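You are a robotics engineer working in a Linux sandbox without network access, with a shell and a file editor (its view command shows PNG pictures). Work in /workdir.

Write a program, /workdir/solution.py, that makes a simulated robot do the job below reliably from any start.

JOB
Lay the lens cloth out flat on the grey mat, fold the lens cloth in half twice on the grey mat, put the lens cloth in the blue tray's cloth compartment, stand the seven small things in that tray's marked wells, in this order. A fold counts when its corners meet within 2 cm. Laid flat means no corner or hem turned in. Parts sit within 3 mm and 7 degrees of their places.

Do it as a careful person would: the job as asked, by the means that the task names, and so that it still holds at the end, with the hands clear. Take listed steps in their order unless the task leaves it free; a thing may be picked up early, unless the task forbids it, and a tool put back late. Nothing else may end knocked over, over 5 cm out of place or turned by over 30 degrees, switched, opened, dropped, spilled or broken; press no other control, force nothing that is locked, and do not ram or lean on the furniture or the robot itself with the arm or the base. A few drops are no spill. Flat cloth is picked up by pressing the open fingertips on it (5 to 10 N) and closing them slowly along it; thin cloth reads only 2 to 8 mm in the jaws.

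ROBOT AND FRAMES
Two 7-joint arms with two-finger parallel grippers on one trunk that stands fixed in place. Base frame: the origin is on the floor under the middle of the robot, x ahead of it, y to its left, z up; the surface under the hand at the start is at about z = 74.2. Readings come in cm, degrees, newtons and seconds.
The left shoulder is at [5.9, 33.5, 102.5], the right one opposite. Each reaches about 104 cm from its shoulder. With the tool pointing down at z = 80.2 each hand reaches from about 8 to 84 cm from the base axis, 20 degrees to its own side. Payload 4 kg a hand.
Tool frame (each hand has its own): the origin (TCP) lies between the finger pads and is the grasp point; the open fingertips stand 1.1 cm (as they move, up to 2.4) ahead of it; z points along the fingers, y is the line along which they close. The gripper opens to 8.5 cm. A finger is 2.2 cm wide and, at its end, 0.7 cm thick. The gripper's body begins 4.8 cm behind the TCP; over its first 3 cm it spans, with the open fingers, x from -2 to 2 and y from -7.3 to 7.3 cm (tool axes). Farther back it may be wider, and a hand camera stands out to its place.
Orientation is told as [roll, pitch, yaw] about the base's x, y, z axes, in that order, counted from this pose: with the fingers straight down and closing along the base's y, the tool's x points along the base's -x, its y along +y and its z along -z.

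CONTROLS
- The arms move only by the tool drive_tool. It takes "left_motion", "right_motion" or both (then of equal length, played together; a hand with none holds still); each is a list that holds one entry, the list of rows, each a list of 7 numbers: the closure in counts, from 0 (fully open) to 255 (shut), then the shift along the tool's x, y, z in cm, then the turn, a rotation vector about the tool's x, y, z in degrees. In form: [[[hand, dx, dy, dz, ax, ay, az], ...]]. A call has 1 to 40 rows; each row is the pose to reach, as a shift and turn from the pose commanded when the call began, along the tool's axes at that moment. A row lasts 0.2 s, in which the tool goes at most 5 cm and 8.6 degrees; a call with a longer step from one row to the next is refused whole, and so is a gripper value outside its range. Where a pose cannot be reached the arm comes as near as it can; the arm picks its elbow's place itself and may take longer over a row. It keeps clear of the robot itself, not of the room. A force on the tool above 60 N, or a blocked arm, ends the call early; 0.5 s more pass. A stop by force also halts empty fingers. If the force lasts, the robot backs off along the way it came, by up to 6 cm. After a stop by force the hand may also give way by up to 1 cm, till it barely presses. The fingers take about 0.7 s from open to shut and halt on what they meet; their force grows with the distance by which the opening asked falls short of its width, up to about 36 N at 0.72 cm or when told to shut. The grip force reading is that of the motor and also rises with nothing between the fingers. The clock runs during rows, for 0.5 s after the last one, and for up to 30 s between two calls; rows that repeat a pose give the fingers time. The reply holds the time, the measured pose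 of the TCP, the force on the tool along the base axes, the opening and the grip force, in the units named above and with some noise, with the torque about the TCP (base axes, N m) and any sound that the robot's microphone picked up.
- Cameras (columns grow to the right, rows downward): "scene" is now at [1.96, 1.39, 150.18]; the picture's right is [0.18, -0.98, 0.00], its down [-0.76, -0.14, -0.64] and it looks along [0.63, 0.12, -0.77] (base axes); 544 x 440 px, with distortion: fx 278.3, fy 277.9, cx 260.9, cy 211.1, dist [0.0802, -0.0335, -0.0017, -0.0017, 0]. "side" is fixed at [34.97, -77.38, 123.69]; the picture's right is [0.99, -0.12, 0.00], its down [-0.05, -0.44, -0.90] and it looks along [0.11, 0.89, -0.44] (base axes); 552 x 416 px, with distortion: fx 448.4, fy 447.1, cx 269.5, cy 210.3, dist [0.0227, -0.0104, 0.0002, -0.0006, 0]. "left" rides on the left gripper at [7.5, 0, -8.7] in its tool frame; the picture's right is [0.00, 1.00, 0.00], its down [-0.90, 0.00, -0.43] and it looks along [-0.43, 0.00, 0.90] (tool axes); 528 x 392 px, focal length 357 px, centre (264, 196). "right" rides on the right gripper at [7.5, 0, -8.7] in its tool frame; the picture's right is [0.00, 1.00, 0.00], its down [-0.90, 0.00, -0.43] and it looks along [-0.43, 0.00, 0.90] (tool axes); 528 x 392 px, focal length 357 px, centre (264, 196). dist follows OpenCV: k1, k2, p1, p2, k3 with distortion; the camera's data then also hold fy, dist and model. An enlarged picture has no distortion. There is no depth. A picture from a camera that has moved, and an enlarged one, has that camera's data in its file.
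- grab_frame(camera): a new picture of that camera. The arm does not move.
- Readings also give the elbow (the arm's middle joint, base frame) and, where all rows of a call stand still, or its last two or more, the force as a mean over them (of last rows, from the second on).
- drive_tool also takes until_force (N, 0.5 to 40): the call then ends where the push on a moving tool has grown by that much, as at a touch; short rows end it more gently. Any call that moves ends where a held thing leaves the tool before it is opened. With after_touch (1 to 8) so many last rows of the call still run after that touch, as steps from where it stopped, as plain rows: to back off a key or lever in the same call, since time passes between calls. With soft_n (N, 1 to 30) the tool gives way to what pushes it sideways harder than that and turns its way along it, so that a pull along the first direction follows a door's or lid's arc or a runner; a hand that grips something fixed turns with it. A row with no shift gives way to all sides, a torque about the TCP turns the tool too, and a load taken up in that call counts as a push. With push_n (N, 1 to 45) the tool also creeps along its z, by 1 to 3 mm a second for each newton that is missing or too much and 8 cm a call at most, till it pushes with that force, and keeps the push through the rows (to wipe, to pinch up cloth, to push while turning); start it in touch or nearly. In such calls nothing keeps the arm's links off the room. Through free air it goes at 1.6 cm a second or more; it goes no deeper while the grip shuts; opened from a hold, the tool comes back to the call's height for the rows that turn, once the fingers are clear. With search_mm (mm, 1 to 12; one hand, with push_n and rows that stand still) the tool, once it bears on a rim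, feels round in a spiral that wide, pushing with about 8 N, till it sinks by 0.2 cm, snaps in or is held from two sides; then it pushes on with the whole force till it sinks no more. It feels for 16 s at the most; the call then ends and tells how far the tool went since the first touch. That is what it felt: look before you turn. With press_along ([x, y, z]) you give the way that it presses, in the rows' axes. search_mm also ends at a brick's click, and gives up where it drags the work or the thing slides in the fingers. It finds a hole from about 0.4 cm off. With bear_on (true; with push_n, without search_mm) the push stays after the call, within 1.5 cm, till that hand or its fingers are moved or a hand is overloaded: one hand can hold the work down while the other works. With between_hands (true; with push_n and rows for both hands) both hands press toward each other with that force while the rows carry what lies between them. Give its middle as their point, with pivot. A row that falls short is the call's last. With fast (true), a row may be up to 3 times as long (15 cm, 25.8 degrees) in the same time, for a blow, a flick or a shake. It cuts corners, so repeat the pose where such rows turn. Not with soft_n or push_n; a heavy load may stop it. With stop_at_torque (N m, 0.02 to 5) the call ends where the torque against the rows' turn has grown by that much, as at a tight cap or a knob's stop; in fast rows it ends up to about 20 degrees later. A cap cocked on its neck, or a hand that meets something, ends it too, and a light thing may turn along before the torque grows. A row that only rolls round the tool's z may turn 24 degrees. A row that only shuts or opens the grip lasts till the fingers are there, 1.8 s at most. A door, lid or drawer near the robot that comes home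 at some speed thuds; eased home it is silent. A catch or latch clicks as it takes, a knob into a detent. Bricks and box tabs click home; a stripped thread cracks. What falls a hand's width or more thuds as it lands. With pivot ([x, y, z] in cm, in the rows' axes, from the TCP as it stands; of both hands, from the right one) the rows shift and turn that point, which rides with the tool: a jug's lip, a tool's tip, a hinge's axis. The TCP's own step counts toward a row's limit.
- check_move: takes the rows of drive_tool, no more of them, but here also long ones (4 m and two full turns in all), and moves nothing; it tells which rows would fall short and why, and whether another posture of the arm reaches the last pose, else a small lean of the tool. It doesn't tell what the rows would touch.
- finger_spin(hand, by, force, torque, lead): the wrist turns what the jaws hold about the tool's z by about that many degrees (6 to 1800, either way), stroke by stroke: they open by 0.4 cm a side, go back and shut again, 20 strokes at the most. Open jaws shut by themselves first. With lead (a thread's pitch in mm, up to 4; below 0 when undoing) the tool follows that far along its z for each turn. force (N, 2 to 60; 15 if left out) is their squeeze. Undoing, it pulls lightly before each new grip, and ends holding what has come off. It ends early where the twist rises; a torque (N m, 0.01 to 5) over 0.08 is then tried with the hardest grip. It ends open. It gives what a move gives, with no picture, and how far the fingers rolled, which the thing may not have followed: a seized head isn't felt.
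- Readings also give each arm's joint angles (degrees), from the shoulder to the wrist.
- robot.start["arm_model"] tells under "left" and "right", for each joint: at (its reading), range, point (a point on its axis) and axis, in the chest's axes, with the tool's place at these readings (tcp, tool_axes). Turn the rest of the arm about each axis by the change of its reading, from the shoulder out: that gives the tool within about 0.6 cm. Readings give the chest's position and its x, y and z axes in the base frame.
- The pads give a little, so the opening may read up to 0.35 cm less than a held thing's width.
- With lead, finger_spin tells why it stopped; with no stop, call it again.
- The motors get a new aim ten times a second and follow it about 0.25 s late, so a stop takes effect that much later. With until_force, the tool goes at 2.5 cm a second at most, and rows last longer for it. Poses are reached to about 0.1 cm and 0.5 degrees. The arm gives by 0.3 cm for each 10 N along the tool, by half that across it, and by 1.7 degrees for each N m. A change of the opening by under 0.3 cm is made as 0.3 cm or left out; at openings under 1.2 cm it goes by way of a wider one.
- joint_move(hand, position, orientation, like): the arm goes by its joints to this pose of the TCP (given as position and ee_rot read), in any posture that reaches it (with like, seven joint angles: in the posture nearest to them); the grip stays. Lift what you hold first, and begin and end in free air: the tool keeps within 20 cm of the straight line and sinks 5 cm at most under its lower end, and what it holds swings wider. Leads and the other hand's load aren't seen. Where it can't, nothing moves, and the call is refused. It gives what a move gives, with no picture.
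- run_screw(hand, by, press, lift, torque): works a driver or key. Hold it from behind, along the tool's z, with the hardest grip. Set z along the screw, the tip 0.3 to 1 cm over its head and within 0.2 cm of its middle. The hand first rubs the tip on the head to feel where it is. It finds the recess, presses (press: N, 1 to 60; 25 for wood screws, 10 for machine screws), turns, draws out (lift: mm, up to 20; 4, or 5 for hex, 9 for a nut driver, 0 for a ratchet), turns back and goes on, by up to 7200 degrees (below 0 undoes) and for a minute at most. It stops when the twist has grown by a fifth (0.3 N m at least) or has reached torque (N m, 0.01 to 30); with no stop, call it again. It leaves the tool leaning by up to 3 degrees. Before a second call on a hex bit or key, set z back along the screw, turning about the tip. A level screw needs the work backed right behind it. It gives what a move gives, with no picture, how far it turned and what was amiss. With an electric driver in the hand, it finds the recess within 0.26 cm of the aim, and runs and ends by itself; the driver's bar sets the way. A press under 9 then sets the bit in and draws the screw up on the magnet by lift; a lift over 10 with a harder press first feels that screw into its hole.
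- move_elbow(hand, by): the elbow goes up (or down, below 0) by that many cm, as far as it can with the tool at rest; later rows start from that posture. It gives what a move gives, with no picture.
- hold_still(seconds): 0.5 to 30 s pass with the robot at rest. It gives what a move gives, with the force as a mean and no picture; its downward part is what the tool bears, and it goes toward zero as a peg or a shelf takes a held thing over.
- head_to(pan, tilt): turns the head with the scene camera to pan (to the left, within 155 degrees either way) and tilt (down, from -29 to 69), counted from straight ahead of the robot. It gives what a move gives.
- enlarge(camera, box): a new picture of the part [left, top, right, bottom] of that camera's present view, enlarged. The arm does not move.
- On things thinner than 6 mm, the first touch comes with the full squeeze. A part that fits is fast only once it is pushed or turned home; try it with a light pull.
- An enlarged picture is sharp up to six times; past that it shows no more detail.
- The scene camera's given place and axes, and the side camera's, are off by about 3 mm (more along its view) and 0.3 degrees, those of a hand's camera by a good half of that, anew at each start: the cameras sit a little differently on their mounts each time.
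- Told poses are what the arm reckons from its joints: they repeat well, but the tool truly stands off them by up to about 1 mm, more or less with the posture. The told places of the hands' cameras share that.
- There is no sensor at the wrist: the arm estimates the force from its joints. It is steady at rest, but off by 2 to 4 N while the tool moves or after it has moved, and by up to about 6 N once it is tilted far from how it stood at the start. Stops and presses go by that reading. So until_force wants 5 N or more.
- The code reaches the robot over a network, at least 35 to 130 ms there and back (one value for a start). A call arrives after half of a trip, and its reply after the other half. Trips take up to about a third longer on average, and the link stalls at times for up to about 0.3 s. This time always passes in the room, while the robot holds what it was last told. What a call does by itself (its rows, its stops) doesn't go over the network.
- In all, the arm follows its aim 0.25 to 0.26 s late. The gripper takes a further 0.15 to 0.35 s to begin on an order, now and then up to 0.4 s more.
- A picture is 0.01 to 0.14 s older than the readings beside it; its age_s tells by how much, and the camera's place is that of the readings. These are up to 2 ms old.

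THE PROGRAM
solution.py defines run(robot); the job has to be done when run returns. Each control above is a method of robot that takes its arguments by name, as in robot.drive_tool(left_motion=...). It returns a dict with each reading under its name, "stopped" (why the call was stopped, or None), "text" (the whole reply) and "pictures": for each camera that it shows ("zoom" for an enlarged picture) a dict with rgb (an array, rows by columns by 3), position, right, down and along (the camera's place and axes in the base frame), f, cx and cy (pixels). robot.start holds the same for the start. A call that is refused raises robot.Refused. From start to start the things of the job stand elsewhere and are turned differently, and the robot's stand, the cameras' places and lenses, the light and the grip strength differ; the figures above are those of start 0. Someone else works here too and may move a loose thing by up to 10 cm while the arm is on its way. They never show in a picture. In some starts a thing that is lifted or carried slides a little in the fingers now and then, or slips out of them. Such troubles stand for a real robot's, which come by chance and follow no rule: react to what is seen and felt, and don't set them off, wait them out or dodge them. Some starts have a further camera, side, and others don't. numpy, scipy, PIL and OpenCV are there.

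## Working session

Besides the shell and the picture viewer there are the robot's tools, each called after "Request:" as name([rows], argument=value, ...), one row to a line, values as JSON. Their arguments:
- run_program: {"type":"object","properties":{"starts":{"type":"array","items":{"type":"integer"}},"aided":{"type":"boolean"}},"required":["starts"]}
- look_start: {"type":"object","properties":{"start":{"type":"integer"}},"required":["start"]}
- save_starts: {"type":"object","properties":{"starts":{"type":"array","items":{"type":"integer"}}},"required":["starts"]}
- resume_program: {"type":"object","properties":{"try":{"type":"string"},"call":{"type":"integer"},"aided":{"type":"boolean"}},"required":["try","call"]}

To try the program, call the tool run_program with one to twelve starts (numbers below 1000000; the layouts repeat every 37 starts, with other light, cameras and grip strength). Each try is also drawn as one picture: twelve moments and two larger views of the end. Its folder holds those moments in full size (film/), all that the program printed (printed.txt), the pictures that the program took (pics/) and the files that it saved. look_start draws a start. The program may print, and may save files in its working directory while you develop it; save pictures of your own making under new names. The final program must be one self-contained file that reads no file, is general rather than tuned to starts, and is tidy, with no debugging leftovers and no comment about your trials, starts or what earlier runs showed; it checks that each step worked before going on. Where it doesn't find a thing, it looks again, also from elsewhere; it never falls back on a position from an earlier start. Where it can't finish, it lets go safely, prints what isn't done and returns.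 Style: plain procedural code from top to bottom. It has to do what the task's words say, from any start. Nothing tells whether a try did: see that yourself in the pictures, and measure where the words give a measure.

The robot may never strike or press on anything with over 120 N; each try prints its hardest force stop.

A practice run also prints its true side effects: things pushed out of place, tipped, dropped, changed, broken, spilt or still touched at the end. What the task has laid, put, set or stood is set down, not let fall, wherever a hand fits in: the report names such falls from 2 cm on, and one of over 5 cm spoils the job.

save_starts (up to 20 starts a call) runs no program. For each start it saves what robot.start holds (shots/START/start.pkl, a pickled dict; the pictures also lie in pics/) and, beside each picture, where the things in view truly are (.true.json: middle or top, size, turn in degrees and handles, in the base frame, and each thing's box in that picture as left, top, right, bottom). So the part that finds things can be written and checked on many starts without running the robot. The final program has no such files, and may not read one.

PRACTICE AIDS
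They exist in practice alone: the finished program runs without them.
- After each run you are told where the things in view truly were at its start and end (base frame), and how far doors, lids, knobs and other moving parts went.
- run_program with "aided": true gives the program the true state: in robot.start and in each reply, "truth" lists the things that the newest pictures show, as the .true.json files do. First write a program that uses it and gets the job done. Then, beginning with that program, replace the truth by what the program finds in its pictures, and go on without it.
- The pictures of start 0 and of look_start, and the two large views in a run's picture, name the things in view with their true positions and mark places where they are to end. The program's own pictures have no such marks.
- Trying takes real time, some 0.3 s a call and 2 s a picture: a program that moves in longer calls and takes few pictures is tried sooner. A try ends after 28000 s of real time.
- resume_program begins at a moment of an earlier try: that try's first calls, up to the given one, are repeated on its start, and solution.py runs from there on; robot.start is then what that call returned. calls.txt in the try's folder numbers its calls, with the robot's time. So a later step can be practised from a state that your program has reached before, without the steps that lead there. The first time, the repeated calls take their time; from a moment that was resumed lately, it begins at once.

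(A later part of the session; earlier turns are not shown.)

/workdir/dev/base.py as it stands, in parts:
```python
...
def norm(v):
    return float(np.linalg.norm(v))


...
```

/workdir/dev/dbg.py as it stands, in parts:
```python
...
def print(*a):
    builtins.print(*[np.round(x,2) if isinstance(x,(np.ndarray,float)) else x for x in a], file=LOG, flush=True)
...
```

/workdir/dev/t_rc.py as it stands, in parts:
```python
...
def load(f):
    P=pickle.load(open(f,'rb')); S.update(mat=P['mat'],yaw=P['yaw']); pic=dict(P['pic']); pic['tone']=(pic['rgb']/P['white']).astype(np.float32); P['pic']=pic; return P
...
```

```bash
cd /workdir; for d in runs/069_* runs/07[01]_*; do echo "== $(basename $d)"; grep -hE "FLAT|FOLD1|SQUARED|FOLD2|TRAY|ALIGNED" $d/log.txt | sed -E 's/#[0-9]+ //; s/ rt=[0-9]+//; s/ +/ /g' | grep -v FLAT| cut -c1-170; done; diff dev/fold_071.py dev/fold.py | head -220
```

```text
== 069_start370
== 069_start371
t=505 FOLD1 True [15.3 30.2] [-13.4 -15.3] [[0.0,0.0,0.5],[0.9,0.3,0.9],[-1.4,29.3,0.8],[0.0,29.8,0.7]] P 0.95 1.49 XY 29.8 top 75.6
t=545 SQUARED [14.9 30. ] [-13.4 -15.3] [[0.0,0.0,0.2],[0.3,0.0,1.3],[-1.5,29.3,0.0],[-1.4,29.3,0.1]] P 0.3 0.1 XY 29.35 top 75.6
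t=612 FOLD2 True [16.3 15.3] [-13.6 7.4] [[0.0,0.0,0.0],[0.2,-0.4,0.0],[-1.8,0.1,0.3],[-0.4,0.1,0.6]] P 0.45 1.4 XY 2.06 top 76.2
t=619 ALIGNED [-13.6 7.4] [[0.0,0.0,0.0],[0.2,-0.4,0.0],[-1.8,0.1,0.3],[-0.4,0.1,0.6]] P 0.45 1.4 XY 2.06 top 76.2
t=644 TRAY [15.9 15.1] [-13.3 -25.4] [[0.0,0.0,0.4],[0.1,0.5,0.2],[-1.2,-0.0,0.6],[0.4,0.3,0.9]] P 0.51 1.63 XY 1.63 top 77.3
== 069_start372
t=180 FOLD1 True [15. 30.2] [-12.8 -15.3] [[0.0,0.0,0.0],[-0.3,-1.2,0.0],[-0.1,29.1,0.0],[-0.9,28.5,0.1]] P 1.24 1.0 XY 30.3 top 76.3
t=234 SQUARED [14.8 29.8] [-12.8 -15.3] [[0.0,0.0,0.0],[-0.2,-0.5,0.0],[-0.2,29.1,0.0],[-0.1,29.0,0.3]] P 0.54 0.14 XY 29.6 top 76.5
t=300 FOLD2 True [17.1 15.4] [-11.4 7.1] [[0.0,0.0,0.0],[-0.2,-0.3,0.0],[-3.0,0.4,0.0],[-0.5,0.5,0.3]] P 0.36 2.5 XY 3.03 top 77.1
t=323 ALIGNED [-11.4 7.1] [[0.0,0.0,0.0],[-0.2,-0.3,0.0],[-3.0,0.4,0.0],[-1.2,0.1,0.4]] P 0.36 1.82 XY 3.03 top 77.1
t=350 TRAY [16.9 15.1] [-13.6 -26.6] [[0.0,0.0,0.2],[-0.3,-0.1,0.2],[-2.9,-1.2,1.8],[-0.8,-0.7,0.8]] P 0.32 2.16 XY 3.14 top 77.9
== 069_start373
t=365 FOLD1 True [15.1 30.3] [-13. -13.7] [[0.0,0.0,0.8],[-0.1,0.8,1.6],[-0.1,29.5,0.7],[0.3,29.7,0.8]] P 0.81 0.45 XY 29.7 top 76.7
t=391 SQUARED [15. 30.3] [-13.1 -13.8] [[0.0,0.0,0.2],[0.2,0.1,1.2],[-0.1,29.6,0.4],[-0.1,29.2,0.7]] P 0.22 0.4 XY 29.6 top 76.8
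t=448 FOLD2 True [16.2 14.9] [-12.4 7.2] [[0.0,0.0,0.0],[0.5,0.0,0.0],[0.4,0.5,1.1],[1.1,0.3,1.0]] P 0.5 0.73 XY 1.14 top 76.8
t=455 ALIGNED [-12.4 7.2] [[0.0,0.0,0.0],[0.5,0.0,0.0],[0.4,0.5,1.1],[1.1,0.3,1.0]] P 0.5 0.73 XY 1.14 top 76.8
t=480 TRAY [15.8 15.4] [-14.1 -25.6] [[0.0,0.0,0.2],[0.7,0.6,0.2],[0.7,0.0,1.8],[1.5,-0.8,1.2]] P 0.92 1.13 XY 1.7 top 77.8
== 069_start374
t=386 FOLD1 True [15.2 30.5] [ -8.4 -13.2] [[0.0,0.0,0.3],[0.0,-0.8,0.4],[1.1,29.4,0.4],[0.0,28.7,0.0]] P 0.8 1.3 XY 30.23 top 75.7
t=413 SQUARED [14.9 30. ] [ -8.5 -13.2] [[0.0,0.0,0.2],[-0.1,-0.3,0.3],[1.2,29.4,0.3],[1.1,29.3,0.3]] P 0.32 0.14 XY 29.74 top 75.4
t=472 FOLD2 True [16.7 16.1] [-6.9 8.8] [[0.0,0.0,0.0],[-1.0,-1.7,0.0],[1.2,-0.3,1.0],[0.4,-1.7,0.8]] P 1.97 1.61 XY 2.61 top 76.0
t=492 ALIGNED [-7. 8.9] [[0.0,0.0,0.0],[-0.9,-1.8,0.0],[1.1,0.0,0.6],[0.4,-0.8,0.6]] P 2.01 1.06 XY 2.69 top 75.7
t=518 TRAY [17. 12.3] [-14.4 -24.8] [[0.0,0.0,0.2],[-1.0,-2.6,0.2],[2.0,-0.1,1.2],[2.0,-2.7,0.8]] P 2.79 2.6 XY 3.91 top 77.4
== 069_start376
t=306 FOLD1 True [15.1 30.3] [-14.9 -11.4] [[0.0,0.0,0.0],[0.0,-1.0,0.0],[0.0,29.3,0.0],[0.0,28.8,0.1]] P 1.0 0.5 XY 30.3 top 74.7
t=354 SQUARED [15.1 29.9] [-14.8 -11.5] [[0.0,0.0,0.0],[0.0,-0.6,0.2],[-0.1,29.4,0.0],[-0.1,28.9,0.1]] P 0.6 0.5 XY 30.0 top 74.8
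t=417 FOLD2 False [17.9 15.5] [-14.1 7. ] [[0.0,0.0,0.0],[1.2,-0.1,0.0],[-0.7,0.9,0.6],[7.1,1.9,0.0]] P 1.2 7.86 XY 7.86 top 78.2
t=464 ALIGNED [-14.8 6.5] [[0.0,0.0,0.0],[2.0,0.3,0.0],[-3.4,-1.2,0.7],[-0.6,-0.0,0.2]] P 2.02 3.05 XY 5.6 top 76.7
t=491 TRAY [16.6 9.5] [-12.6 -25.1] [[0.0,0.0,0.2],[1.1,2.0,1.9],[-3.2,0.1,1.0],[-0.3,-0.5,0.5]] P 2.28 2.96 XY 4.7 top 78.0
== 069_start377
== 069_start378
== 069_start379
== 069_start380
t=393 FOLD1 True [15.2 30.2] [-14.9 -13.6] [[0.0,0.0,0.0],[0.1,-0.2,0.0],[0.8,29.8,0.0],[0.0,29.2,0.1]] P 0.22 0.92 XY 30.0 top 76.6
t=418 SQUARED [15.2 29.8] [-14.9 -13.6] [[0.0,0.0,0.0],[-0.1,0.2,0.0],[0.8,29.8,0.0],[0.8,29.7,0.3]] P 0.22 0.1 XY 29.81 top 76.7
t=477 FOLD2 True [15.5 15.2] [-16.4 7.2] [[0.0,0.0,0.2],[-0.0,-0.9,0.2],[0.1,0.3,0.2],[1.0,-0.1,0.5]] P 0.9 0.98 XY 1.28 top 77.5
t=482 ALIGNED [-16.4 7.2] [[0.0,0.0,0.2],[-0.0,-0.9,0.2],[0.1,0.3,0.2],[1.0,-0.1,0.5]] P 0.9 0.98 XY 1.28 top 77.5
t=507 TRAY [15.5 14.1] [-15.5 -26.4] [[0.0,0.0,0.5],[0.3,-0.1,0.2],[-0.1,0.0,0.6],[0.9,-1.1,0.7]] P 0.32 1.49 XY 1.49 top 77.8
== 069_start382
t=452 FOLD1 True [15.4 30.9] [-13.1 -13.5] [[0.0,0.0,0.2],[0.1,-1.2,0.3],[0.6,29.7,0.0],[-1.2,28.2,0.5]] P 1.2 2.34 XY 30.9 top 75.7
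t=479 SQUARED [15.2 30. ] [-13.1 -13.4] [[0.0,0.0,0.3],[-0.5,-0.1,0.4],[0.6,29.5,0.0],[0.6,29.6,0.9]] P 0.51 0.1 XY 29.72 top 75.5
t=544 FOLD2 True [15.6 15.2] [-12.1 7.5] [[0.0,0.0,0.0],[-0.4,-1.0,0.0],[-0.5,-0.1,0.0],[0.3,-0.0,1.0]] P 1.08 0.81 XY 1.22 top 76.0
t=550 ALIGNED [-12.1 7.5] [[0.0,0.0,0.0],[-0.4,-1.0,0.0],[-0.5,-0.1,0.0],[0.3,-0.0,1.0]] P 1.08 0.81 XY 1.22 top 76.0
t=574 TRAY [15. 15.] [-14. -25.2] [[0.0,0.0,0.3],[-0.3,0.0,0.2],[-0.5,-0.2,0.3],[0.4,0.1,1.4]] P 0.3 0.95 XY 0.95 top 77.1
== 069_start383
t=449 FOLD1 True [15.9 30.5] [-13.3 -11.3] [[0.0,0.0,0.1],[-0.9,-0.3,0.0],[2.0,29.8,0.0],[0.4,28.7,0.0]] P 0.95 1.94 XY 30.25 top 76.6
t=528 SQUARED [15.1 30.1] [-13.2 -11.3] [[0.0,0.0,0.0],[-1.2,0.4,0.0],[1.9,29.8,0.0],[1.6,29.6,0.0]] P 1.26 0.36 XY 29.87 top 75.8
t=596 FOLD2 True [16.6 14.7] [-10. 5.7] [[0.0,0.0,0.0],[-1.0,-1.7,0.2],[-0.8,1.7,0.0],[-0.3,1.0,0.2]] P 1.97 0.86 XY 3.41 top 77.4
t=659 ALIGNED [-10.4 5.3] [[0.0,0.0,0.0],[-0.6,-1.2,0.1],[-1.1,1.0,0.0],[-0.6,0.7,0.1]] P 1.34 0.58 XY 2.26 top 77.1
t=688 TRAY [15.4 15. ] [-12.5 -24.8] [[0.0,0.0,1.6],[-0.6,-0.3,1.5],[-1.0,0.4,2.1],[-0.2,-0.8,1.4]] P 0.67 1.44 XY 1.44 top 78.6
== 070_start40
t=270 FOLD1 [14.9 30.2] [-13.3 -13.4] [[0.0,0.0,0.0],[0.2,-0.9,0.0],[0.3,29.5,0.0],[-0.1,28.8,0.0]] P 0.9 0.8 XY 30.4 3D 30.4 top 76.7
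t=295 SQUARED [14.9 29.9] [-13.3 -13.3] [[0.0,0.0,0.0],[-0.1,-0.5,0.1],[0.3,29.4,0.0],[0.5,29.3,0.1]] P 0.5 0.2 XY 29.9 3D 29.9 top 76.8
t=351 FOLD2 [16. 14.8] [-12.5 7.3] [[0.0,0.0,0.0],[-0.1,-0.1,0.0],[-0.6,0.2,0.1],[0.9,0.4,0.2]] P 0.1 1.5 XY 1.5 3D 1.5 top 76.9
t=380 ALIGNED mat True [-12.5 7.3] [[0.0,0.0,0.0],[-0.1,-0.1,0.0],[-0.9,0.2,0.0],[-0.5,0.2,0.2]] P 0.1 0.4 XY 0.9 3D 0.9 top 77.3
t=419 TRAY [15.6 14.8] [-14. -26.5] [[0.0,0.0,0.3],[-0.1,0.1,0.2],[-0.7,0.0,0.3],[0.4,0.1,0.4]] P 0.1 1.1 XY 1.1 3D 1.1 top 77.4
t=428 ALIGNED tray True [-14. -26.5] [[0.0,0.0,0.3],[-0.1,0.1,0.2],[-0.7,0.0,0.3],[0.4,0.1,0.4]] P 0.1 1.1 XY 1.1 3D 1.1 top 77.4
== 071_start384
t=287 FOLD1 [15. 29.8] [ -8.3 -12.5] [[0.0,0.0,0.2],[0.0,0.0,0.3],[0.0,29.6,0.1],[-0.2,29.7,0.2]] P 0.0 0.2 XY 29.7 3D 29.7 top 74.9
t=300 SQUARED [15. 29.8] [ -8.3 -12.5] [[0.0,0.0,0.2],[0.0,0.0,0.3],[0.0,29.6,0.1],[-0.2,29.7,0.2]] P 0.0 0.2 XY 29.7 3D 29.7 top 74.9
t=376 FOLD2 [14.9 15. ] [-7.9 7.2] [[0.0,0.0,0.0],[-0.4,-0.7,0.0],[-0.4,0.3,0.2],[-0.2,0.6,0.3]] P 0.8 0.4 XY 1.3 3D 1.3 top 76.9
t=388 ALIGNED mat True [-7.9 7.2] [[0.0,0.0,0.0],[-0.4,-0.7,0.0],[-0.4,0.3,0.2],[-0.2,0.6,0.3]] P 0.8 0.4 XY 1.3 3D 1.3 top 76.9
t=426 TRAY [15.4 15.2] [-13.6 -25.8] [[0.0,0.0,0.3],[-0.2,0.6,0.2],[-0.9,-0.3,0.6],[-1.0,-0.9,0.5]] P 0.6 0.6 XY 1.7 3D 1.7 top 78.1
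t=458 ALIGNED tray True [-13.6 -25.8] [[0.0,0.0,0.3],[-0.2,0.6,0.2],[-0.5,1.0,0.4],[-0.7,0.4,0.4]] P 0.6 0.6 XY 1.1 3D 1.1 top 77.8
== 071_start385
t=197 FOLD1 [15.1 30.2] [-13.1 -15.7] [[0.0,0.0,0.0],[-0.3,-0.5,0.0],[0.1,29.1,0.5],[-0.2,29.1,0.7]] P 0.6 0.3 XY 29.6 3D 29.6 top 76.6
t=210 SQUARED [15.1 30. ] [-13.1 -15.7] [[0.0,0.0,0.0],[-0.3,-0.5,0.0],[0.1,29.1,0.5],[-0.2,29.1,0.7]] P 0.6 0.3 XY 29.6 3D 29.6 top 76.6
t=270 FOLD2 [15.3 16.2] [-12.2 7.1] [[0.0,0.0,0.0],[0.6,-0.5,0.0],[-2.3,0.4,0.4],[-2.2,0.5,0.4]] P 0.8 0.1 XY 3.0 3D 3.1 top 77.4
t=282 ALIGNED mat True [-12.2 7.1] [[0.0,0.0,0.0],[0.6,-0.5,0.0],[-2.3,0.4,0.4],[-2.2,0.5,0.4]] P 0.8 0.1 XY 3.0 3D 3.1 top 77.4
t=326 TRAY [16.4 15.2] [-11.9 -25.7] [[0.0,0.0,0.3],[0.2,1.6,0.2],[-2.0,1.1,0.7],[-1.9,0.0,0.4]] P 1.6 1.1 XY 2.6 3D 2.6 top 79.5
t=356 ALIGNED tray True [-11.9 -25.7] [[0.0,0.0,0.2],[0.2,1.6,0.2],[-1.8,1.6,0.6],[-0.6,1.7,0.4]] P 1.6 1.2 XY 2.4 3D 2.4 top 79.1
== 071_start386
t=274 FOLD1 [15.3 30.5] [ -3.4 -16.7] [[0.0,0.0,0.0],[-0.1,0.7,0.1],[-1.0,29.2,0.2],[-0.3,30.6,0.3]] P 0.7 1.6 XY 30.6 3D 30.6 top 75.7
t=408 FOLD1 [15.4 30.4] [ -2.9 -16.2] [[0.0,0.0,0.0],[-0.6,0.7,0.0],[-0.6,29.9,0.2],[-0.4,30.4,0.3]] P 0.9 0.5 XY 30.4 3D 30.4 top 75.4
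t=434 SQUARED [15.1 30.2] [ -2.9 -16.2] [[0.0,0.0,0.0],[0.1,0.1,0.1],[-0.6,29.9,0.2],[-0.8,29.8,0.3]] P 0.1 0.2 XY 29.9 3D 29.9 top 75.4
t=487 FOLD2 [15.9 15.3] [-3. 7.3] [[0.0,0.0,0.2],[0.8,-0.4,0.0],[-0.5,0.2,0.8],[-0.2,-0.6,1.2]] P 0.9 0.9 XY 1.4 3D 1.6 top 77.3
t=499 ALIGNED mat True [-3. 7.3] [[0.0,0.0,0.2],[0.8,-0.4,0.0],[-0.5,0.2,0.8],[-0.2,-0.6,1.2]] P 0.9 0.9 XY 1.4 3D 1.6 top 77.3
t=539 TRAY [15.8 15.7] [-14. -24.9] [[0.0,0.0,0.5],[0.8,0.1,0.2],[-0.1,-0.4,1.2],[-0.3,-1.8,0.9]] P 0.8 1.4 XY 2.2 3D 2.3 top 77.6
t=569 ALIGNED tray True [-13.8 -23.9] [[0.0,0.0,0.4],[0.6,-0.9,0.2],[-0.1,-0.1,0.9],[-0.3,-1.0,0.9]] P 1.1 0.9 XY 1.1 3D 1.3 top 77.2
== 071_start387
t=710 FOLD1 [14.8 29.8] [ -3.4 -16. ] [[0.0,0.0,0.0],[0.1,-0.3,0.4],[0.2,29.7,0.1],[0.5,29.3,0.6]] P 0.3 0.5 XY 30.0 3D 30.0 top 76.8
t=723 SQUARED [14.8 29.8] [ -3.4 -16. ] [[0.0,0.0,0.0],[0.1,-0.3,0.4],[0.2,29.7,0.1],[0.5,29.3,0.6]] P 0.3 0.5 XY 30.0 3D 30.0 top 76.8
t=792 FOLD2 [15.6 14.8] [-2.4 7.2] [[0.0,0.0,0.1],[-0.5,-0.6,0.0],[-1.4,0.4,0.9],[1.0,-0.5,1.1]] P 0.8 2.6 XY 2.6 3D 2.6 top 77.1
t=823 ALIGNED mat False [-5.2 7.2] [[0.0,0.0,0.0],[2.3,-0.6,0.0],[-1.6,0.1,0.6],[0.6,-0.6,0.7]] P 2.4 2.3 XY 4.0 3D 4.0 top 78.1
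== 071_start388
t=788 FOLD1 [15.1 31. ] [ -4.6 -11.1] [[0.0,0.0,0.1],[2.2,-0.9,1.1],[1.7,29.5,0.4],[1.8,28.0,0.5]] P 2.4 1.5 XY 30.4 3D 30.4 top 76.9
t=1074 FOLD1 [15.1 30. ] [ -3.1 -11.5] [[0.0,0.0,0.9],[-0.0,-0.7,1.6],[1.3,28.5,1.5],[-0.1,28.7,1.0]] P 0.7 1.4 XY 29.4 3D 29.4 top 76.3
== 071_start389
t=301 FOLD1 [15. 30.] [ -3.1 -16.3] [[0.0,0.0,0.0],[-0.2,0.3,0.0],[-0.2,29.8,0.0],[-0.3,30.1,0.3]] P 0.4 0.3 XY 30.1 3D 30.1 top 76.6
t=313 SQUARED [15. 30.] [ -3.1 -16.3] [[0.0,0.0,0.0],[-0.2,0.3,0.0],[-0.2,29.8,0.0],[-0.3,30.1,0.3]] P 0.4 0.3 XY 30.1 3D 30.1 top 76.6
t=367 FOLD2 [16.1 15.8] [-3. 7.8] [[0.0,0.0,0.0],[0.5,-0.5,-0.1],[-1.6,0.4,0.0],[-1.4,0.5,0.5]] P 0.7 0.2 XY 2.3 3D 2.3 top 76.8
t=430 ALIGNED mat True [-2.6 7.8] [[0.0,0.0,0.0],[0.1,-0.5,-0.1],[-1.1,0.7,0.2],[-0.3,0.9,0.5]] P 0.5 0.8 XY 1.7 3D 1.7 top 76.7
t=470 TRAY [15.4 16. ] [-12.8 -25.6] [[0.0,0.0,0.2],[0.3,-0.8,0.2],[-0.6,1.6,0.3],[-1.1,-0.2,0.7]] P 0.9 1.9 XY 2.6 3D 2.6 top 78.3
t=551 ALIGNED tray True [-12.8 -25.9] [[0.0,0.0,0.2],[0.4,-0.7,0.2],[-0.1,1.7,0.2],[-0.6,0.5,0.6]] P 0.8 1.3 XY 2.5 3D 2.5 top 78.2
== 071_start390
t=426 FOLD1 [13.8 30. ] [-14.7 -13.5] [[0.0,0.0,0.0],[-0.1,0.2,0.0],[0.4,29.5,0.8],[0.4,29.3,1.7]] P 0.2 0.2 XY 29.5 3D 29.5 top 76.0
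t=767 FOLD1 [13.9 30. ] [-14.9 -13.3] [[0.0,0.0,0.0],[0.1,-0.1,0.0],[0.9,29.7,1.1],[0.6,28.9,1.8]] P 0.1 0.9 XY 29.8 3D 29.8 top 76.1
== 071_start391
t=504 FOLD1 [15.6 30.1] [ -8.4 -15.8] [[0.0,0.0,0.0],[0.1,0.0,0.1],[-1.0,28.8,0.8],[0.2,29.5,0.0]] P 0.1 1.4 XY 29.5 3D 29.5 top 75.6
t=530 SQUARED [15.1 29.8] [ -8.4 -15.8] [[0.0,0.0,0.0],[0.1,0.0,0.1],[-1.1,28.8,0.6],[-0.8,28.7,0.7]] P 0.1 0.3 XY 28.8 3D 28.8 top 75.3
t=585 FOLD2 [15.4 14.6] [-8.5 7. ] [[0.0,0.0,0.6],[0.0,-0.5,0.0],[-0.3,0.4,0.8],[0.7,0.8,0.3]] P 0.5 1.1 XY 1.5 3D 1.5 top 76.4
t=596 ALIGNED mat True [-8.5 7. ] [[0.0,0.0,0.6],[0.0,-0.5,0.0],[-0.3,0.4,0.8],[0.7,0.8,0.3]] P 0.5 1.1 XY 1.5 3D 1.5 top 76.4
t=637 TRAY [15.4 14.4] [-13.8 -27. ] [[0.0,0.0,0.9],[-0.0,0.4,0.2],[-0.3,0.2,1.2],[0.9,0.7,0.6]] P 0.4 1.3 XY 1.3 3D 1.4 top 79.3
t=648 ALIGNED tray True [-13.8 -27. ] [[0.0,0.0,0.9],[-0.0,0.4,0.2],[-0.3,0.2,1.2],[0.9,0.7,0.6]] P 0.4 1.3 XY 1.3 3D 1.4 top 79.3
== 071_start392
t=321 FOLD1 [15.3 30.1] [ -3.1 -12.5] [[0.0,0.0,0.6],[-0.2,0.3,0.5],[-0.9,28.9,0.0],[-0.2,29.8,0.2]] P 0.4 1.1 XY 29.8 3D 29.8 top 76.1
t=544 FOLD1 [14.9 29.8] [ -3.3 -12.2] [[0.0,0.0,0.1],[0.1,-0.1,0.2],[-0.1,29.1,0.0],[0.1,29.2,1.7]] P 0.1 0.2 XY 29.3 3D 29.3 top 76.2
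t=570 SQUARED [15.1 29.9] [ -3.3 -12.2] [[0.0,0.0,0.1],[0.2,0.0,0.2],[-0.0,29.5,0.0],[-0.4,29.5,1.2]] P 0.2 0.4 XY 29.5 3D 29.5 top 76.1
t=623 FOLD2 [16. 16.] [-1.2 7.7] [[0.0,0.0,0.0],[-0.6,-0.7,0.0],[-2.0,1.1,0.0],[-2.0,0.7,0.9]] P 0.9 0.4 XY 2.3 3D 2.3 top 76.7
t=635 ALIGNED mat True [-1.2 7.7] [[0.0,0.0,0.0],[-0.6,-0.7,0.0],[-2.0,1.1,0.0],[-2.0,0.7,0.9]] P 0.9 0.4 XY 2.3 3D 2.3 top 76.7
t=678 TRAY [16.6 15.8] [-13.3 -24.1] [[0.0,0.0,0.3],[-0.2,0.1,0.2],[-1.2,-0.1,0.2],[-2.1,-2.4,1.4]] P 0.2 2.5 XY 3.2 3D 3.4 top 78.3
t=731 ALIGNED tray False [-13. -24.2] [[0.0,0.0,0.3],[-0.5,0.1,0.2],[-1.0,0.2,0.2],[-1.8,-2.6,1.2]] P 0.5 2.9 XY 3.2 3D 3.3 top 77.9
t=1026 FOLD1 [15.1 29.9] [ -3. -12.2] [[0.0,0.0,0.0],[-0.2,0.1,0.0],[-0.4,29.4,0.0],[0.2,28.8,0.8]] P 0.2 0.8 XY 29.4 3D 29.4 top 75.8
== 071_start393
t=273 FOLD1 [15. 29.8] [ -8.2 -16.1] [[0.0,0.0,0.0],[-0.1,0.1,0.1],[0.2,29.4,0.0],[-0.0,29.7,0.0]] P 0.1 0.4 XY 29.7 3D 29.7 top 74.9
t=285 SQUARED [15. 29.8] [ -8.2 -16.1] [[0.0,0.0,0.0],[-0.1,0.1,0.1],[0.2,29.4,0.0],[-0.0,29.7,0.0]] P 0.1 0.4 XY 29.7 3D 29.7 top 74.9
t=338 FOLD2 [15.6 14.8] [-7.8 7.5] [[0.0,0.0,0.0],[1.3,-0.3,0.0],[-0.2,0.1,0.0],[0.5,0.3,0.1]] P 1.3 0.7 XY 1.6 3D 1.6 top 77.1
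t=349 ALIGNED mat True [-7.8 7.5] [[0.0,0.0,0.0],[1.3,-0.3,0.0],[-0.2,0.1,0.0],[0.5,0.3,0.1]] P 1.3 0.7 XY 1.6 3D 1.6 top 77.1
t=389 TRAY [15.5 14.9] [-13. -26.4] [[0.0,0.0,0.2],[-0.5,-1.0,0.2],[-0.3,-0.4,0.5],[0.7,-4.4,0.5]] P 1.1 4.1 XY 4.5 3D 4.5 top 78.4
t=399 ALIGNED tray False [-13. -26.4] [[0.0,0.0,0.2],[-0.5,-1.0,0.2],[-0.3,-0.4,0.5],[0.7,-4.4,0.5]] P 1.1 4.1 XY 4.5 3D 4.5 top 78.4
t=639 FOLD1 [15.2 30.1] [ -7.4 -16.4] [[0.0,0.0,0.0],[-0.6,0.2,0.2],[-0.7,29.9,0.1],[-0.7,30.0,0.2]] P 0.6 0.1 XY 30.0 3D 30.0 top 76.2
t=666 SQUARED [15.1 30. ] [ -7.4 -16.4] [[0.0,0.0,0.0],[0.0,0.0,0.2],[-0.7,29.9,0.1],[-0.8,29.8,0.2]] P 0.0 0.1 XY 29.9 3D 29.9 top 76.2
t=718 FOLD2 [14.8 15.2] [-8.9 6.7] [[0.0,0.0,0.0],[2.1,-1.3,0.0],[0.2,1.0,0.2],[-0.3,0.8,0.2]] P 2.5 0.5 XY 3.2 3D 3.2 top 76.7
t=730 ALIGNED mat True [-8.9 6.7] [[0.0,0.0,0.0],[2.1,-1.3,0.0],[0.2,1.0,0.2],[-0.3,0.8,0.2]] P 2.5 0.5 XY 3.2 3D 3.2 top 76.7
t=770 TRAY [14.1 15.3] [-14.6 -27.5] [[0.0,0.0,0.2],[1.4,-1.7,0.2],[0.2,0.5,0.5],[0.1,0.5,0.6]] P 2.2 0.1 XY 2.6 3D 2.6 top 78.7
t=780 ALIGNED tray True [-14.6 -27.5] [[0.0,0.0,0.2],[1.4,-1.7,0.2],[0.2,0.5,0.5],[0.1,0.5,0.6]] P 2.2 0.1 XY 2.6 3D 2.6 top 78.7
== 071_start394
t=277 FOLD1 [15.1 30.2] [-14.6 -13.2] [[0.0,0.0,0.2],[0.4,-0.5,0.2],[0.6,29.5,0.0],[-1.1,28.6,0.0]] P 0.6 1.9 XY 30.0 3D 30.0 top 76.4
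t=304 SQUARED [15.1 29.8] [-14.6 -13.2] [[0.0,0.0,0.1],[0.1,-0.1,0.1],[0.6,29.6,0.0],[0.5,29.5,0.2]] P 0.1 0.1 XY 29.7 3D 29.7 top 76.3
t=380 FOLD2 [15.6 15.6] [-13.4 7.1] [[0.0,0.0,0.0],[1.8,-0.9,0.0],[-2.7,0.3,0.0],[-0.0,1.0,0.1]] P 2.0 2.8 XY 4.7 3D 4.7 top 77.9
t=467 ALIGNED mat False [-13.4 7.2] [[0.0,0.0,0.0],[1.8,-1.0,0.0],[-2.6,0.3,0.0],[-0.9,1.1,0.0]] P 2.1 1.9 XY 4.6 3D 4.6 top 77.6
t=733 FOLD1 [15.5 30.6] [-13.7 -12.8] [[0.0,0.0,0.0],[-2.5,1.0,0.6],[-1.1,29.4,0.0],[-1.1,30.5,0.1]] P 2.7 1.1 XY 30.5 3D 30.5 top 75.6
t=763 SQUARED [15. 30.1] [-13.7 -12.8] [[0.0,0.0,0.0],[-0.2,-0.1,0.9],[-1.1,29.4,0.1],[-1.4,29.4,0.2]] P 0.2 0.3 XY 29.5 3D 29.5 top 75.3
t=832 FOLD2 [15.4 14.2] [-14.1 7.2] [[0.0,0.0,0.5],[-0.2,-1.0,0.0],[0.2,0.3,0.6],[0.2,0.3,0.8]] P 1.0 0.0 XY 1.4 3D 1.6 top 76.8
t=843 ALIGNED mat True [-14.1 7.2] [[0.0,0.0,0.5],[-0.2,-1.0,0.0],[0.2,0.3,0.6],[0.2,0.3,0.8]] P 1.0 0.0 XY 1.4 3D 1.6 top 76.8
t=886 TRAY [15.6 15.5] [-13.9 -25.6] [[0.0,0.0,0.7],[-0.2,-1.0,0.2],[0.2,0.2,0.9],[0.0,-1.2,1.1]] P 1.0 1.4 XY 1.4 3D 1.4 top 78.7
t=917 ALIGNED tray True [-13.9 -25.5] [[0.0,0.0,0.7],[-0.2,-1.1,0.2],[0.2,0.3,0.7],[0.0,-0.3,0.9]] P 1.1 0.6 XY 1.5 3D 1.5 top 78.7
== 071_start395
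t=326 FOLD1 [14.9 30.4] [-12.2 -10.9] [[0.0,0.0,1.6],[-2.2,-1.2,1.3],[-2.4,28.6,0.0],[-2.5,28.4,0.0]] P 2.5 0.2 XY 29.8 3D 29.8 top 76.5
t=339 SQUARED [14.9 30.4] [-12.2 -10.9] [[0.0,0.0,1.6],[-2.2,-1.2,1.3],[-2.4,28.6,0.0],[-2.5,28.4,0.0]] P 2.5 0.2 XY 29.8 3D 29.8 top 76.5
5c5,7
< FOLD_OPENING = 6.6
---
> SINGLE_OPENING = 4.9
> DOUBLE_OPENING = 6.6
> SCOOP_OPENING = 6.8
10,11c12,13
<     near = cloth["outline"][abs((cloth["outline"] - spot) @ left_of(out)) < 1.2]
<     return spot + ((near - spot) @ out).max() * out
---
>     aside = abs((cloth["outline"] - spot) @ left_of(out))
>     return spot + ((cloth["outline"][aside < aside.min() + 1.1] - spot) @ out).max() * out
18,19c20,21
<     tips = [cloth["outline"][np.argmax(cloth["outline"] @ (out + sign * left_of(out)))] for sign in (1, -1)]
<     return outline_beyond(cloth, np.mean(tips, axis=0), out), out
---
>     flanks = [outline_beyond(cloth, side_middle(frame, vec(side)) - 4 * out, sign * left_of(out)) for sign in (1, -1)]
>     return outline_beyond(cloth, np.mean(flanks, axis=0), out), out
29a32,35
> PATH = ((19, 89.5, 0.2), (13, 85.5, 0.5), (7, 81.5, 0.8), (3, 80, 1), (0, 79.3, 1))
> STRETCH = 1.0
> 
> 
37,38c43
<     move({h: [stop(h, *point) for point in ((19, 89.5, 0.2), (13, 85.5, 0.5), (7, 81.5, 0.8), (3, 78.7, 1), (0, 77.4, 1))]
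<           for h in HANDS})
---
>     move({h: [stop(h, *point) for point in PATH] for h in HANDS})
40c45
<     move({h: [dict(p=pos(h) - 5 * axes(h)[:, 2], step=1.5), dict(p=pos(h) - 5 * axes(h)[:, 2] + 8 * UP)] for h in HANDS})
---
>     move({h: [dict(p=pos(h) + vec(3 * way, 1), step=1.5), dict(p=pos(h) + vec(4 * way, 12))] for h in HANDS})
49c54
<     if len(pinch(plans, FOLD_OPENING)) < 2:
---
>     if len(pinch(plans, SINGLE_OPENING)) < 2:
52c57,59
<     move({h: [dict(p=pos(h) + vec(2.5 * SIDE[h] * across, 0), step=0.4)] for h in HANDS}, until_force=5)
---
>     move({h: [dict(p=pos(h) + vec(STRETCH * SIDE[h] * across, 0), step=0.4)] for h in HANDS}, until_force=5)
>     if len(holding(HANDS)) < 2:
>         return let_go(HANDS)
92,95c99,108
<     bends, rim = cv2.approxPolyDP(contour_of(cloth), 3, True)[:, 0], ndimage.binary_dilation(unseen, iterations=4)
<     tips = [grid[b[1], b[0], :2] for a, b, c in zip(np.roll(bends, 1, 0), bends, np.roll(bends, -1, 0))
<             if wrap(heading(b - a) - heading(c - b)) > 50 and unit(unit(b - a) + unit(b - c))[1] < -0.6 and not rim[b[1], b[0]]]
<     return (top, tips) if tips else None
---
>     rim, tips = ndimage.binary_dilation(unseen, iterations=4), []
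>     for coarseness in (3, 9):
>         bends = cv2.approxPolyDP(contour_of(cloth), coarseness, True)[:, 0]
>         for a, b, c in zip(np.roll(bends, 1, 0), bends, np.roll(bends, -1, 0)):
>             if wrap(heading(b - a) - heading(c - b)) > 50 and unit(unit(b - a) + unit(b - c))[1] < -0.6 and not rim[b[1], b[0]]:
>                 tips += [grid[b[1], b[0], :2]] * all(norm(grid[b[1], b[0], :2] - tip) > 0.5 for tip in tips)
>     for k in signal.find_peaks(-np.where(cloth, depth, 9).min(0), prominence=0.15)[0]:
>         row = cloth[:, k].argmax()
>         tips += [grid[row, k, :2]] * (not rim[row, k] and all(norm(grid[row, k, :2] - tip) > 0.8 for tip in tips))
>     return top, tips or [grid[cloth][depth[cloth].argmin(), :2]]
118,119c131,132
<     """Strokes the upper half's corners onto the lower one's; gives the places of both pairs if they meet."""
<     todo, pairs, gaps, strokes = list(HANDS), {}, {}, 0
---
>     """Strokes the upper half's corners onto the lower one's; tells whether both pairs meet."""
>     todo, gaps, stroked = list(HANDS), {}, {h: [9.0] for h in HANDS}
125c138
<             return None
---
>             return False
127,131c140,145
<         pairs[hand], gaps[hand] = (top + lower) / 2, norm(lower - top)
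<         if gaps[hand] > 0.7 + 0.15 * strokes and strokes < 4:
<             stroke([hand], top + 3 * inward, lower - top, MAT_TOP + 0.02)
<             todo, strokes = [hand, OTHER[hand]], strokes + 1
<     return pairs if max(gaps.values()) < 1.6 else None
---
>         gaps[hand] = norm(lower - top)
>         if 0.5 + 0.25 * len(stroked[hand]) < gaps[hand] < stroked[hand][-1] - 0.2:
>             stroke(hand, top + 3 * inward, min(gaps[hand], 2.5) * unit(lower - top), MAT_TOP + 0.02)
>             stroked[hand].append(gaps[hand] if len(stroked[hand]) < 3 else 0)
>             todo = [hand, OTHER[hand]]
>     return max(gaps.values()) < 1.5
138c152
<         p = vec(spot + (1.05 * math.cos(a) - tip_ahead(FOLD_OPENING) * math.sin(a)) * inward, press_height(FOLD_OPENING, degrees))
---
>         p = vec(spot + (1.05 * math.cos(a) - tip_ahead(DOUBLE_OPENING) * math.sin(a)) * inward, press_height(DOUBLE_OPENING, degrees))
168c182,183
<     return line[[47, 192], :2], (depth[rows[[4, 19]] + 4] + 2.65) * (strength > 2.2)
---
>     tips = np.searchsorted(along, vec(-1, 1) * (DOUBLE_OPENING / 2 + 0.3))
>     return line[tips, :2], (depth[rows[tips // 10] + 4] + 2.65) * (strength > 2.2)
192c207
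<     play({h: [(pos(h), axes(h), g) for g in (FOLD_OPENING,) * 4 + (0,)] for h in plans}, push_n=8)
---
>     play({h: [(pos(h), axes(h), g) for g in (DOUBLE_OPENING,) * 4 + (0,)] for h in plans}, push_n=8)
205c220
< def fold_again(cloth, pairs):
---
> def fold_again(cloth):
207,208c222,223
<     middle, inward = (pairs["left"] + pairs["right"]) / 2, left_of(unit(pairs["right"] - pairs["left"]))
<     hem, crease = outline_beyond(cloth, middle, -inward), outline_beyond(cloth, middle, inward) - 0.6 * inward
---
>     (hem, _), (crease, inward) = edge_of(cloth, (-1, 0)), edge_of(cloth, (1, 0))
>     crease = crease - 0.6 * inward
212c227
<     hover({near: plans[near]}, FOLD_OPENING)
---
>     hover({near: plans[near]}, DOUBLE_OPENING)
217c232
<     hover({far: plans[far]}, FOLD_OPENING)
---
>     hover({far: plans[far]}, DOUBLE_OPENING)
227c242
<     lay_doubled({h: spots[h] + (5 - (middle - S["mat"]) @ way) * way for h in HANDS}, way, leans, 15)
---
>     lay_doubled({h: spots[h] + (6 - (middle - S["mat"]) @ way) * way for h in HANDS}, way, leans, 15)
240c255
<     for strokes in range(5):
---
>     for strokes in range(4):
249,250c264,265
<         report(top, tips, goal, spread)
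<         if spread < 1.25 or spread > 4.5 or strokes == 4:
---
>         report("goal", goal, spread)
>         if spread < 1.1 or not 0.7 < norm(goal - top) < 5 or strokes == 3:
252,256c267
<         stray = max([top, *tips], key=lambda tip: norm(tip - goal))
<         if norm(stray - top) < 0.5:
<             stroke([hand], top + 2.5 * inward, goal - top + 0.2 * unit(goal - top), floor + 0.16)
<         else:
<             stroke([hand], stray + 0.6 * inward, goal - stray + 0.4 * unit(goal - stray), floor - 0.03)
---
>         stroke(hand, top + 2.5 * inward, min(norm(goal - top) + 0.2, 3) * unit(goal - top), floor + 0.16)
262c273
<     opening = 6.8
---
>     opening = SCOOP_OPENING
```

```bash
cd /workdir; cat > dev/t_pred.py <<'E'
import re,glob,numpy as np,ast
def nums(s): return [float(x) for x in re.findall(r'-?\d+\.?\d*',s)]
for d in sorted(glob.glob('runs/088_*')):
    tops={}
    for l in open(d+'/log.txt'):
        if 'OPENING' in l: op=l.split()[1]
        m=re.search(r'corner (\w) top \[(.*?)\] tips (\[.*?\]\]) ',l)
        if m and 'sq' not in tops:
            t=np.array(nums(m[2])); tips=np.array(ast.literal_eval(m[3])); tops[m[1]]=t+max(tips,key=np.linalg.norm)/2
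        if 'FOLD1' in l: tops={}
        if 'SQUARED' in l:
            m=re.search(r'depth \[.*?\] \[(.*?)\] (\[\[.*\]\])',l); C=np.array(nums(m[1]))+np.array(ast.literal_eval(m[2]))[:,:2]; tops['sq']=1
        if 'shut' in l:
            s=ast.literal_eval(l.split('shut')[1].strip()); P=sorted([np.array(v[2]) for v in s.values()],key=lambda p:p[0]); W=[v[0] for v in s.values()]
        if 'FOLD2' in l:
            R=np.array(ast.literal_eval(re.search(r'(\[\[.*\]\])',l)[1]))[:,:2]
            u=(P[1]-P[0])/np.linalg.norm(P[1]-P[0]); n=np.array([-u[1],u[0]])
            def f(c): return np.array([(c-P[0])@u,abs((c-P[0])@n)])
            pred=(f(C[2])+f(C[3])-f(C[0])-f(C[1]))/2
            seen=f(tops['l'])-f(tops['r'])
            print(d[-3:],op,W,'pred',pred.round(1),'seen',seen.round(1),'actual mean',((R[2]+R[3]-R[0]-R[1])/2).round(1),'B',R[2].round(1),'T',(R[3]-R[1]).round(1))
E
python3 dev/t_pred.py
```

```text
445 4.9 [0.29, 0.21] pred [-3.4  0.1] seen [-3.1  0.3] actual mean [-0.5  1.8] B [1.7 0.7] T [-2.8  2.8]
446 6.6 [0.3, 0.27] pred [-0.1 -0. ] seen [ 0.1 -0.6] actual mean [-1.5  1. ] B [-1.9  0.2] T [-1.1  1.7]
447 6.6 [0.17, 0.23] pred [ 0.2 -0. ] seen [ 0.6 -0.3] actual mean [0.4 0.6] B [0.1 0. ] T [0.8 1.1]
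447 4.9 [0.75, 0.29] pred [-0.3  1. ] seen [-0.8  0.8] actual mean [-1.3  2. ] B [-1.1  0.3] T [-1.5  3.7]
448 6.6 [0.4, 0.32] pred [-0.3  0. ] seen [-0.2  0.1] actual mean [-3.8 -1.6] B [-3.6 -0.9] T [-4.1 -2.2]
452 6.6 [0.48, 0.57] pred [-0.7  0.2] seen [-0.6 -0.3] actual mean [-0.6  1. ] B [-1.   0.5] T [-0.2  1.4]
453 4.9 [0.2, 0.2] pred [-0.6 -0.1] seen [-0.8  0.1] actual mean [-1.   2.5] B [-0.8  2.9] T [-1.2  2.1]
453 6.6 [0.4, 0.24] pred [-0.2 -0.8] seen [-0.1 -0.8] actual mean [0.4 0.2] B [-0.2 -0.5] T [1.  0.9]
456 4.9 [0.25, 0.29] pred [-0.1  0.5] seen [-0.2  0.6] actual mean [1.7 1.2] B [ 2.  -0.2] T [1.4 2.6]
458 4.9 [0.56, 0.49] pred [ 0.3 -0.9] seen [ 0.3 -0.5] actual mean [-1.6 -2. ] B [-1.5 -1.4] T [-1.8 -2.7]
461 6.6 [0.36, 0.21] pred [-0.1  0.2] seen [-0.   0.2] actual mean [-0.7  0.8] B [-0.5  1. ] T [-0.9  0.6]
475 4.9 [0.33, 0.15] pred [-0.4 -0.1] seen [ 0.2 -0.1] actual mean [-0.6  0.5] B [-0.3  0.4] T [-1.   0.6]
478 6.6 [0.36, 0.2] pred [-0.8 -0.6] seen [-1.5 -0.3] actual mean [-0.2  0.2] B [-0.2  0.5] T [-0.2  0. ]
```

```bash
cd /workdir; cat > dev/t_bias.py <<'E'
import re,glob,numpy as np,ast,itertools
R=[]
for d in sorted(glob.glob('runs/069_*')+glob.glob('runs/07[01]_*')+glob.glob('runs/068_*')+glob.glob('runs/088_*')):
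    op='6.6'
    for l in open(d+'/log.txt'):
        if 'OPENING' in l: op=l.split()[1]
        if 'FOLD2' in l:
            R.append((op,np.array(ast.literal_eval(re.search(r'(\[\[.*\]\])',l)[1]))))
def sp(r,k): return max(np.linalg.norm(a-b) for a,b in itertools.combinations(r[:k],2))
for ops in (('6.6',),('6.6','4.9')):
  A=[r for o,r in R if o in ops]; print(len(A),'mean',np.median(A,0).round(1).tolist())
  for k in (3,4):
    print('k',k)
    for dx in (0,.3,.6,.9,1.2):
        print(dx,[round(sum(1/(1+np.exp((sp(r+np.array([[0,0,0]]*2+[[dx,dy,0]]*2),k)-1.9)/0.15)) for r in A),1) for dy in (0,-.3,-.6,-.9,-1.2)])
E
python3 dev/t_bias.py
```

```text
28 mean [[0.0, 0.0, 0.0], [0.2, -0.6, 0.0], [-0.5, 0.3, 0.2], [0.1, 0.4, 0.4]]
k 3
0 [np.float64(13.5), np.float64(14.4), np.float64(15.0), np.float64(15.2), np.float64(14.6)]
0.3 [np.float64(15.4), np.float64(16.9), np.float64(17.7), np.float64(18.0), np.float64(17.5)]
0.6 [np.float64(17.0), np.float64(18.5), np.float64(19.2), np.float64(19.4), np.float64(19.0)]
0.9 [np.float64(17.7), np.float64(19.3), np.float64(19.9), np.float64(19.8), np.float64(19.1)]
1.2 [np.float64(17.8), np.float64(19.4), np.float64(20.1), np.float64(19.8), np.float64(18.9)]
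k 4
0 [np.float64(10.7), np.float64(11.8), np.float64(12.2), np.float64(11.7), np.float64(10.5)]
0.3 [np.float64(11.5), np.float64(13.0), np.float64(13.5), np.float64(12.9), np.float64(11.2)]
0.6 [np.float64(10.8), np.float64(12.9), np.float64(13.4), np.float64(12.7), np.float64(11.3)]
0.9 [np.float64(8.9), np.float64(11.0), np.float64(11.6), np.float64(11.2), np.float64(10.3)]
1.2 [np.float64(7.4), np.float64(8.9), np.float64(9.4), np.float64(9.2), np.float64(8.7)]
34 mean [[0.0, 0.0, 0.0], [0.4, -0.6, 0.0], [-0.5, 0.3, 0.2], [0.0, 0.4, 0.4]]
k 3
0 [np.float64(14.4), np.float64(15.3), np.float64(15.9), np.float64(16.1), np.float64(15.5)]
0.3 [np.float64(16.9), np.float64(18.0), np.float64(18.7), np.float64(19.0), np.float64(18.5)]
0.6 [np.float64(18.8), np.float64(19.9), np.float64(20.3), np.float64(20.4), np.float64(19.9)]
0.9 [np.float64(19.6), np.float64(20.9), np.float64(21.0), np.float64(20.8), np.float64(20.1)]
1.2 [np.float64(19.7), np.float64(21.1), np.float64(21.3), np.float64(20.8), np.float64(19.8)]
k 4
0 [np.float64(11.3), np.float64(12.6), np.float64(13.0), np.float64(12.6), np.float64(11.4)]
0.3 [np.float64(12.4), np.float64(14.0), np.float64(14.4), np.float64(13.8), np.float64(12.2)]
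0.6 [np.float64(11.8), np.float64(13.9), np.float64(14.4), np.float64(13.7), np.float64(12.2)]
0.9 [np.float64(9.9), np.float64(12.0), np.float64(12.6), np.float64(12.2), np.float64(11.3)]
1.2 [np.float64(8.4), np.float64(9.9), np.float64(10.3), np.float64(10.1), np.float64(9.4)]
```

```bash
cd /workdir; cat > dev/t_all.py <<'E'
import sys,glob,pickle,cv2,numpy as np
ims=[]
for d in sorted(sum([glob.glob('/workdir/runs/%s*'%r) for r in sys.argv[1].split(',')],[])):
    for f in sorted(glob.glob(d+'/P*.pkl')):
        if pickle.load(open(f,'rb'))['tag'].startswith(sys.argv[2]):
            im=cv2.resize(cv2.imread(f.replace('/P','/s').replace('.pkl','.png')),(250,200),interpolation=cv2.INTER_AREA)
            cv2.putText(im,d.split('start')[1],(3,195),0,0.6,(255,255,0),2); ims.append(im)
while len(ims)%6: ims.append(ims[0]*0)
cv2.imwrite('/tmp/a.png',np.vstack([np.hstack(ims[k:k+6]) for k in range(0,len(ims),6)]))
E
python3 dev/t_all.py 069,071,088 fold2
```

```text
(no output)
```

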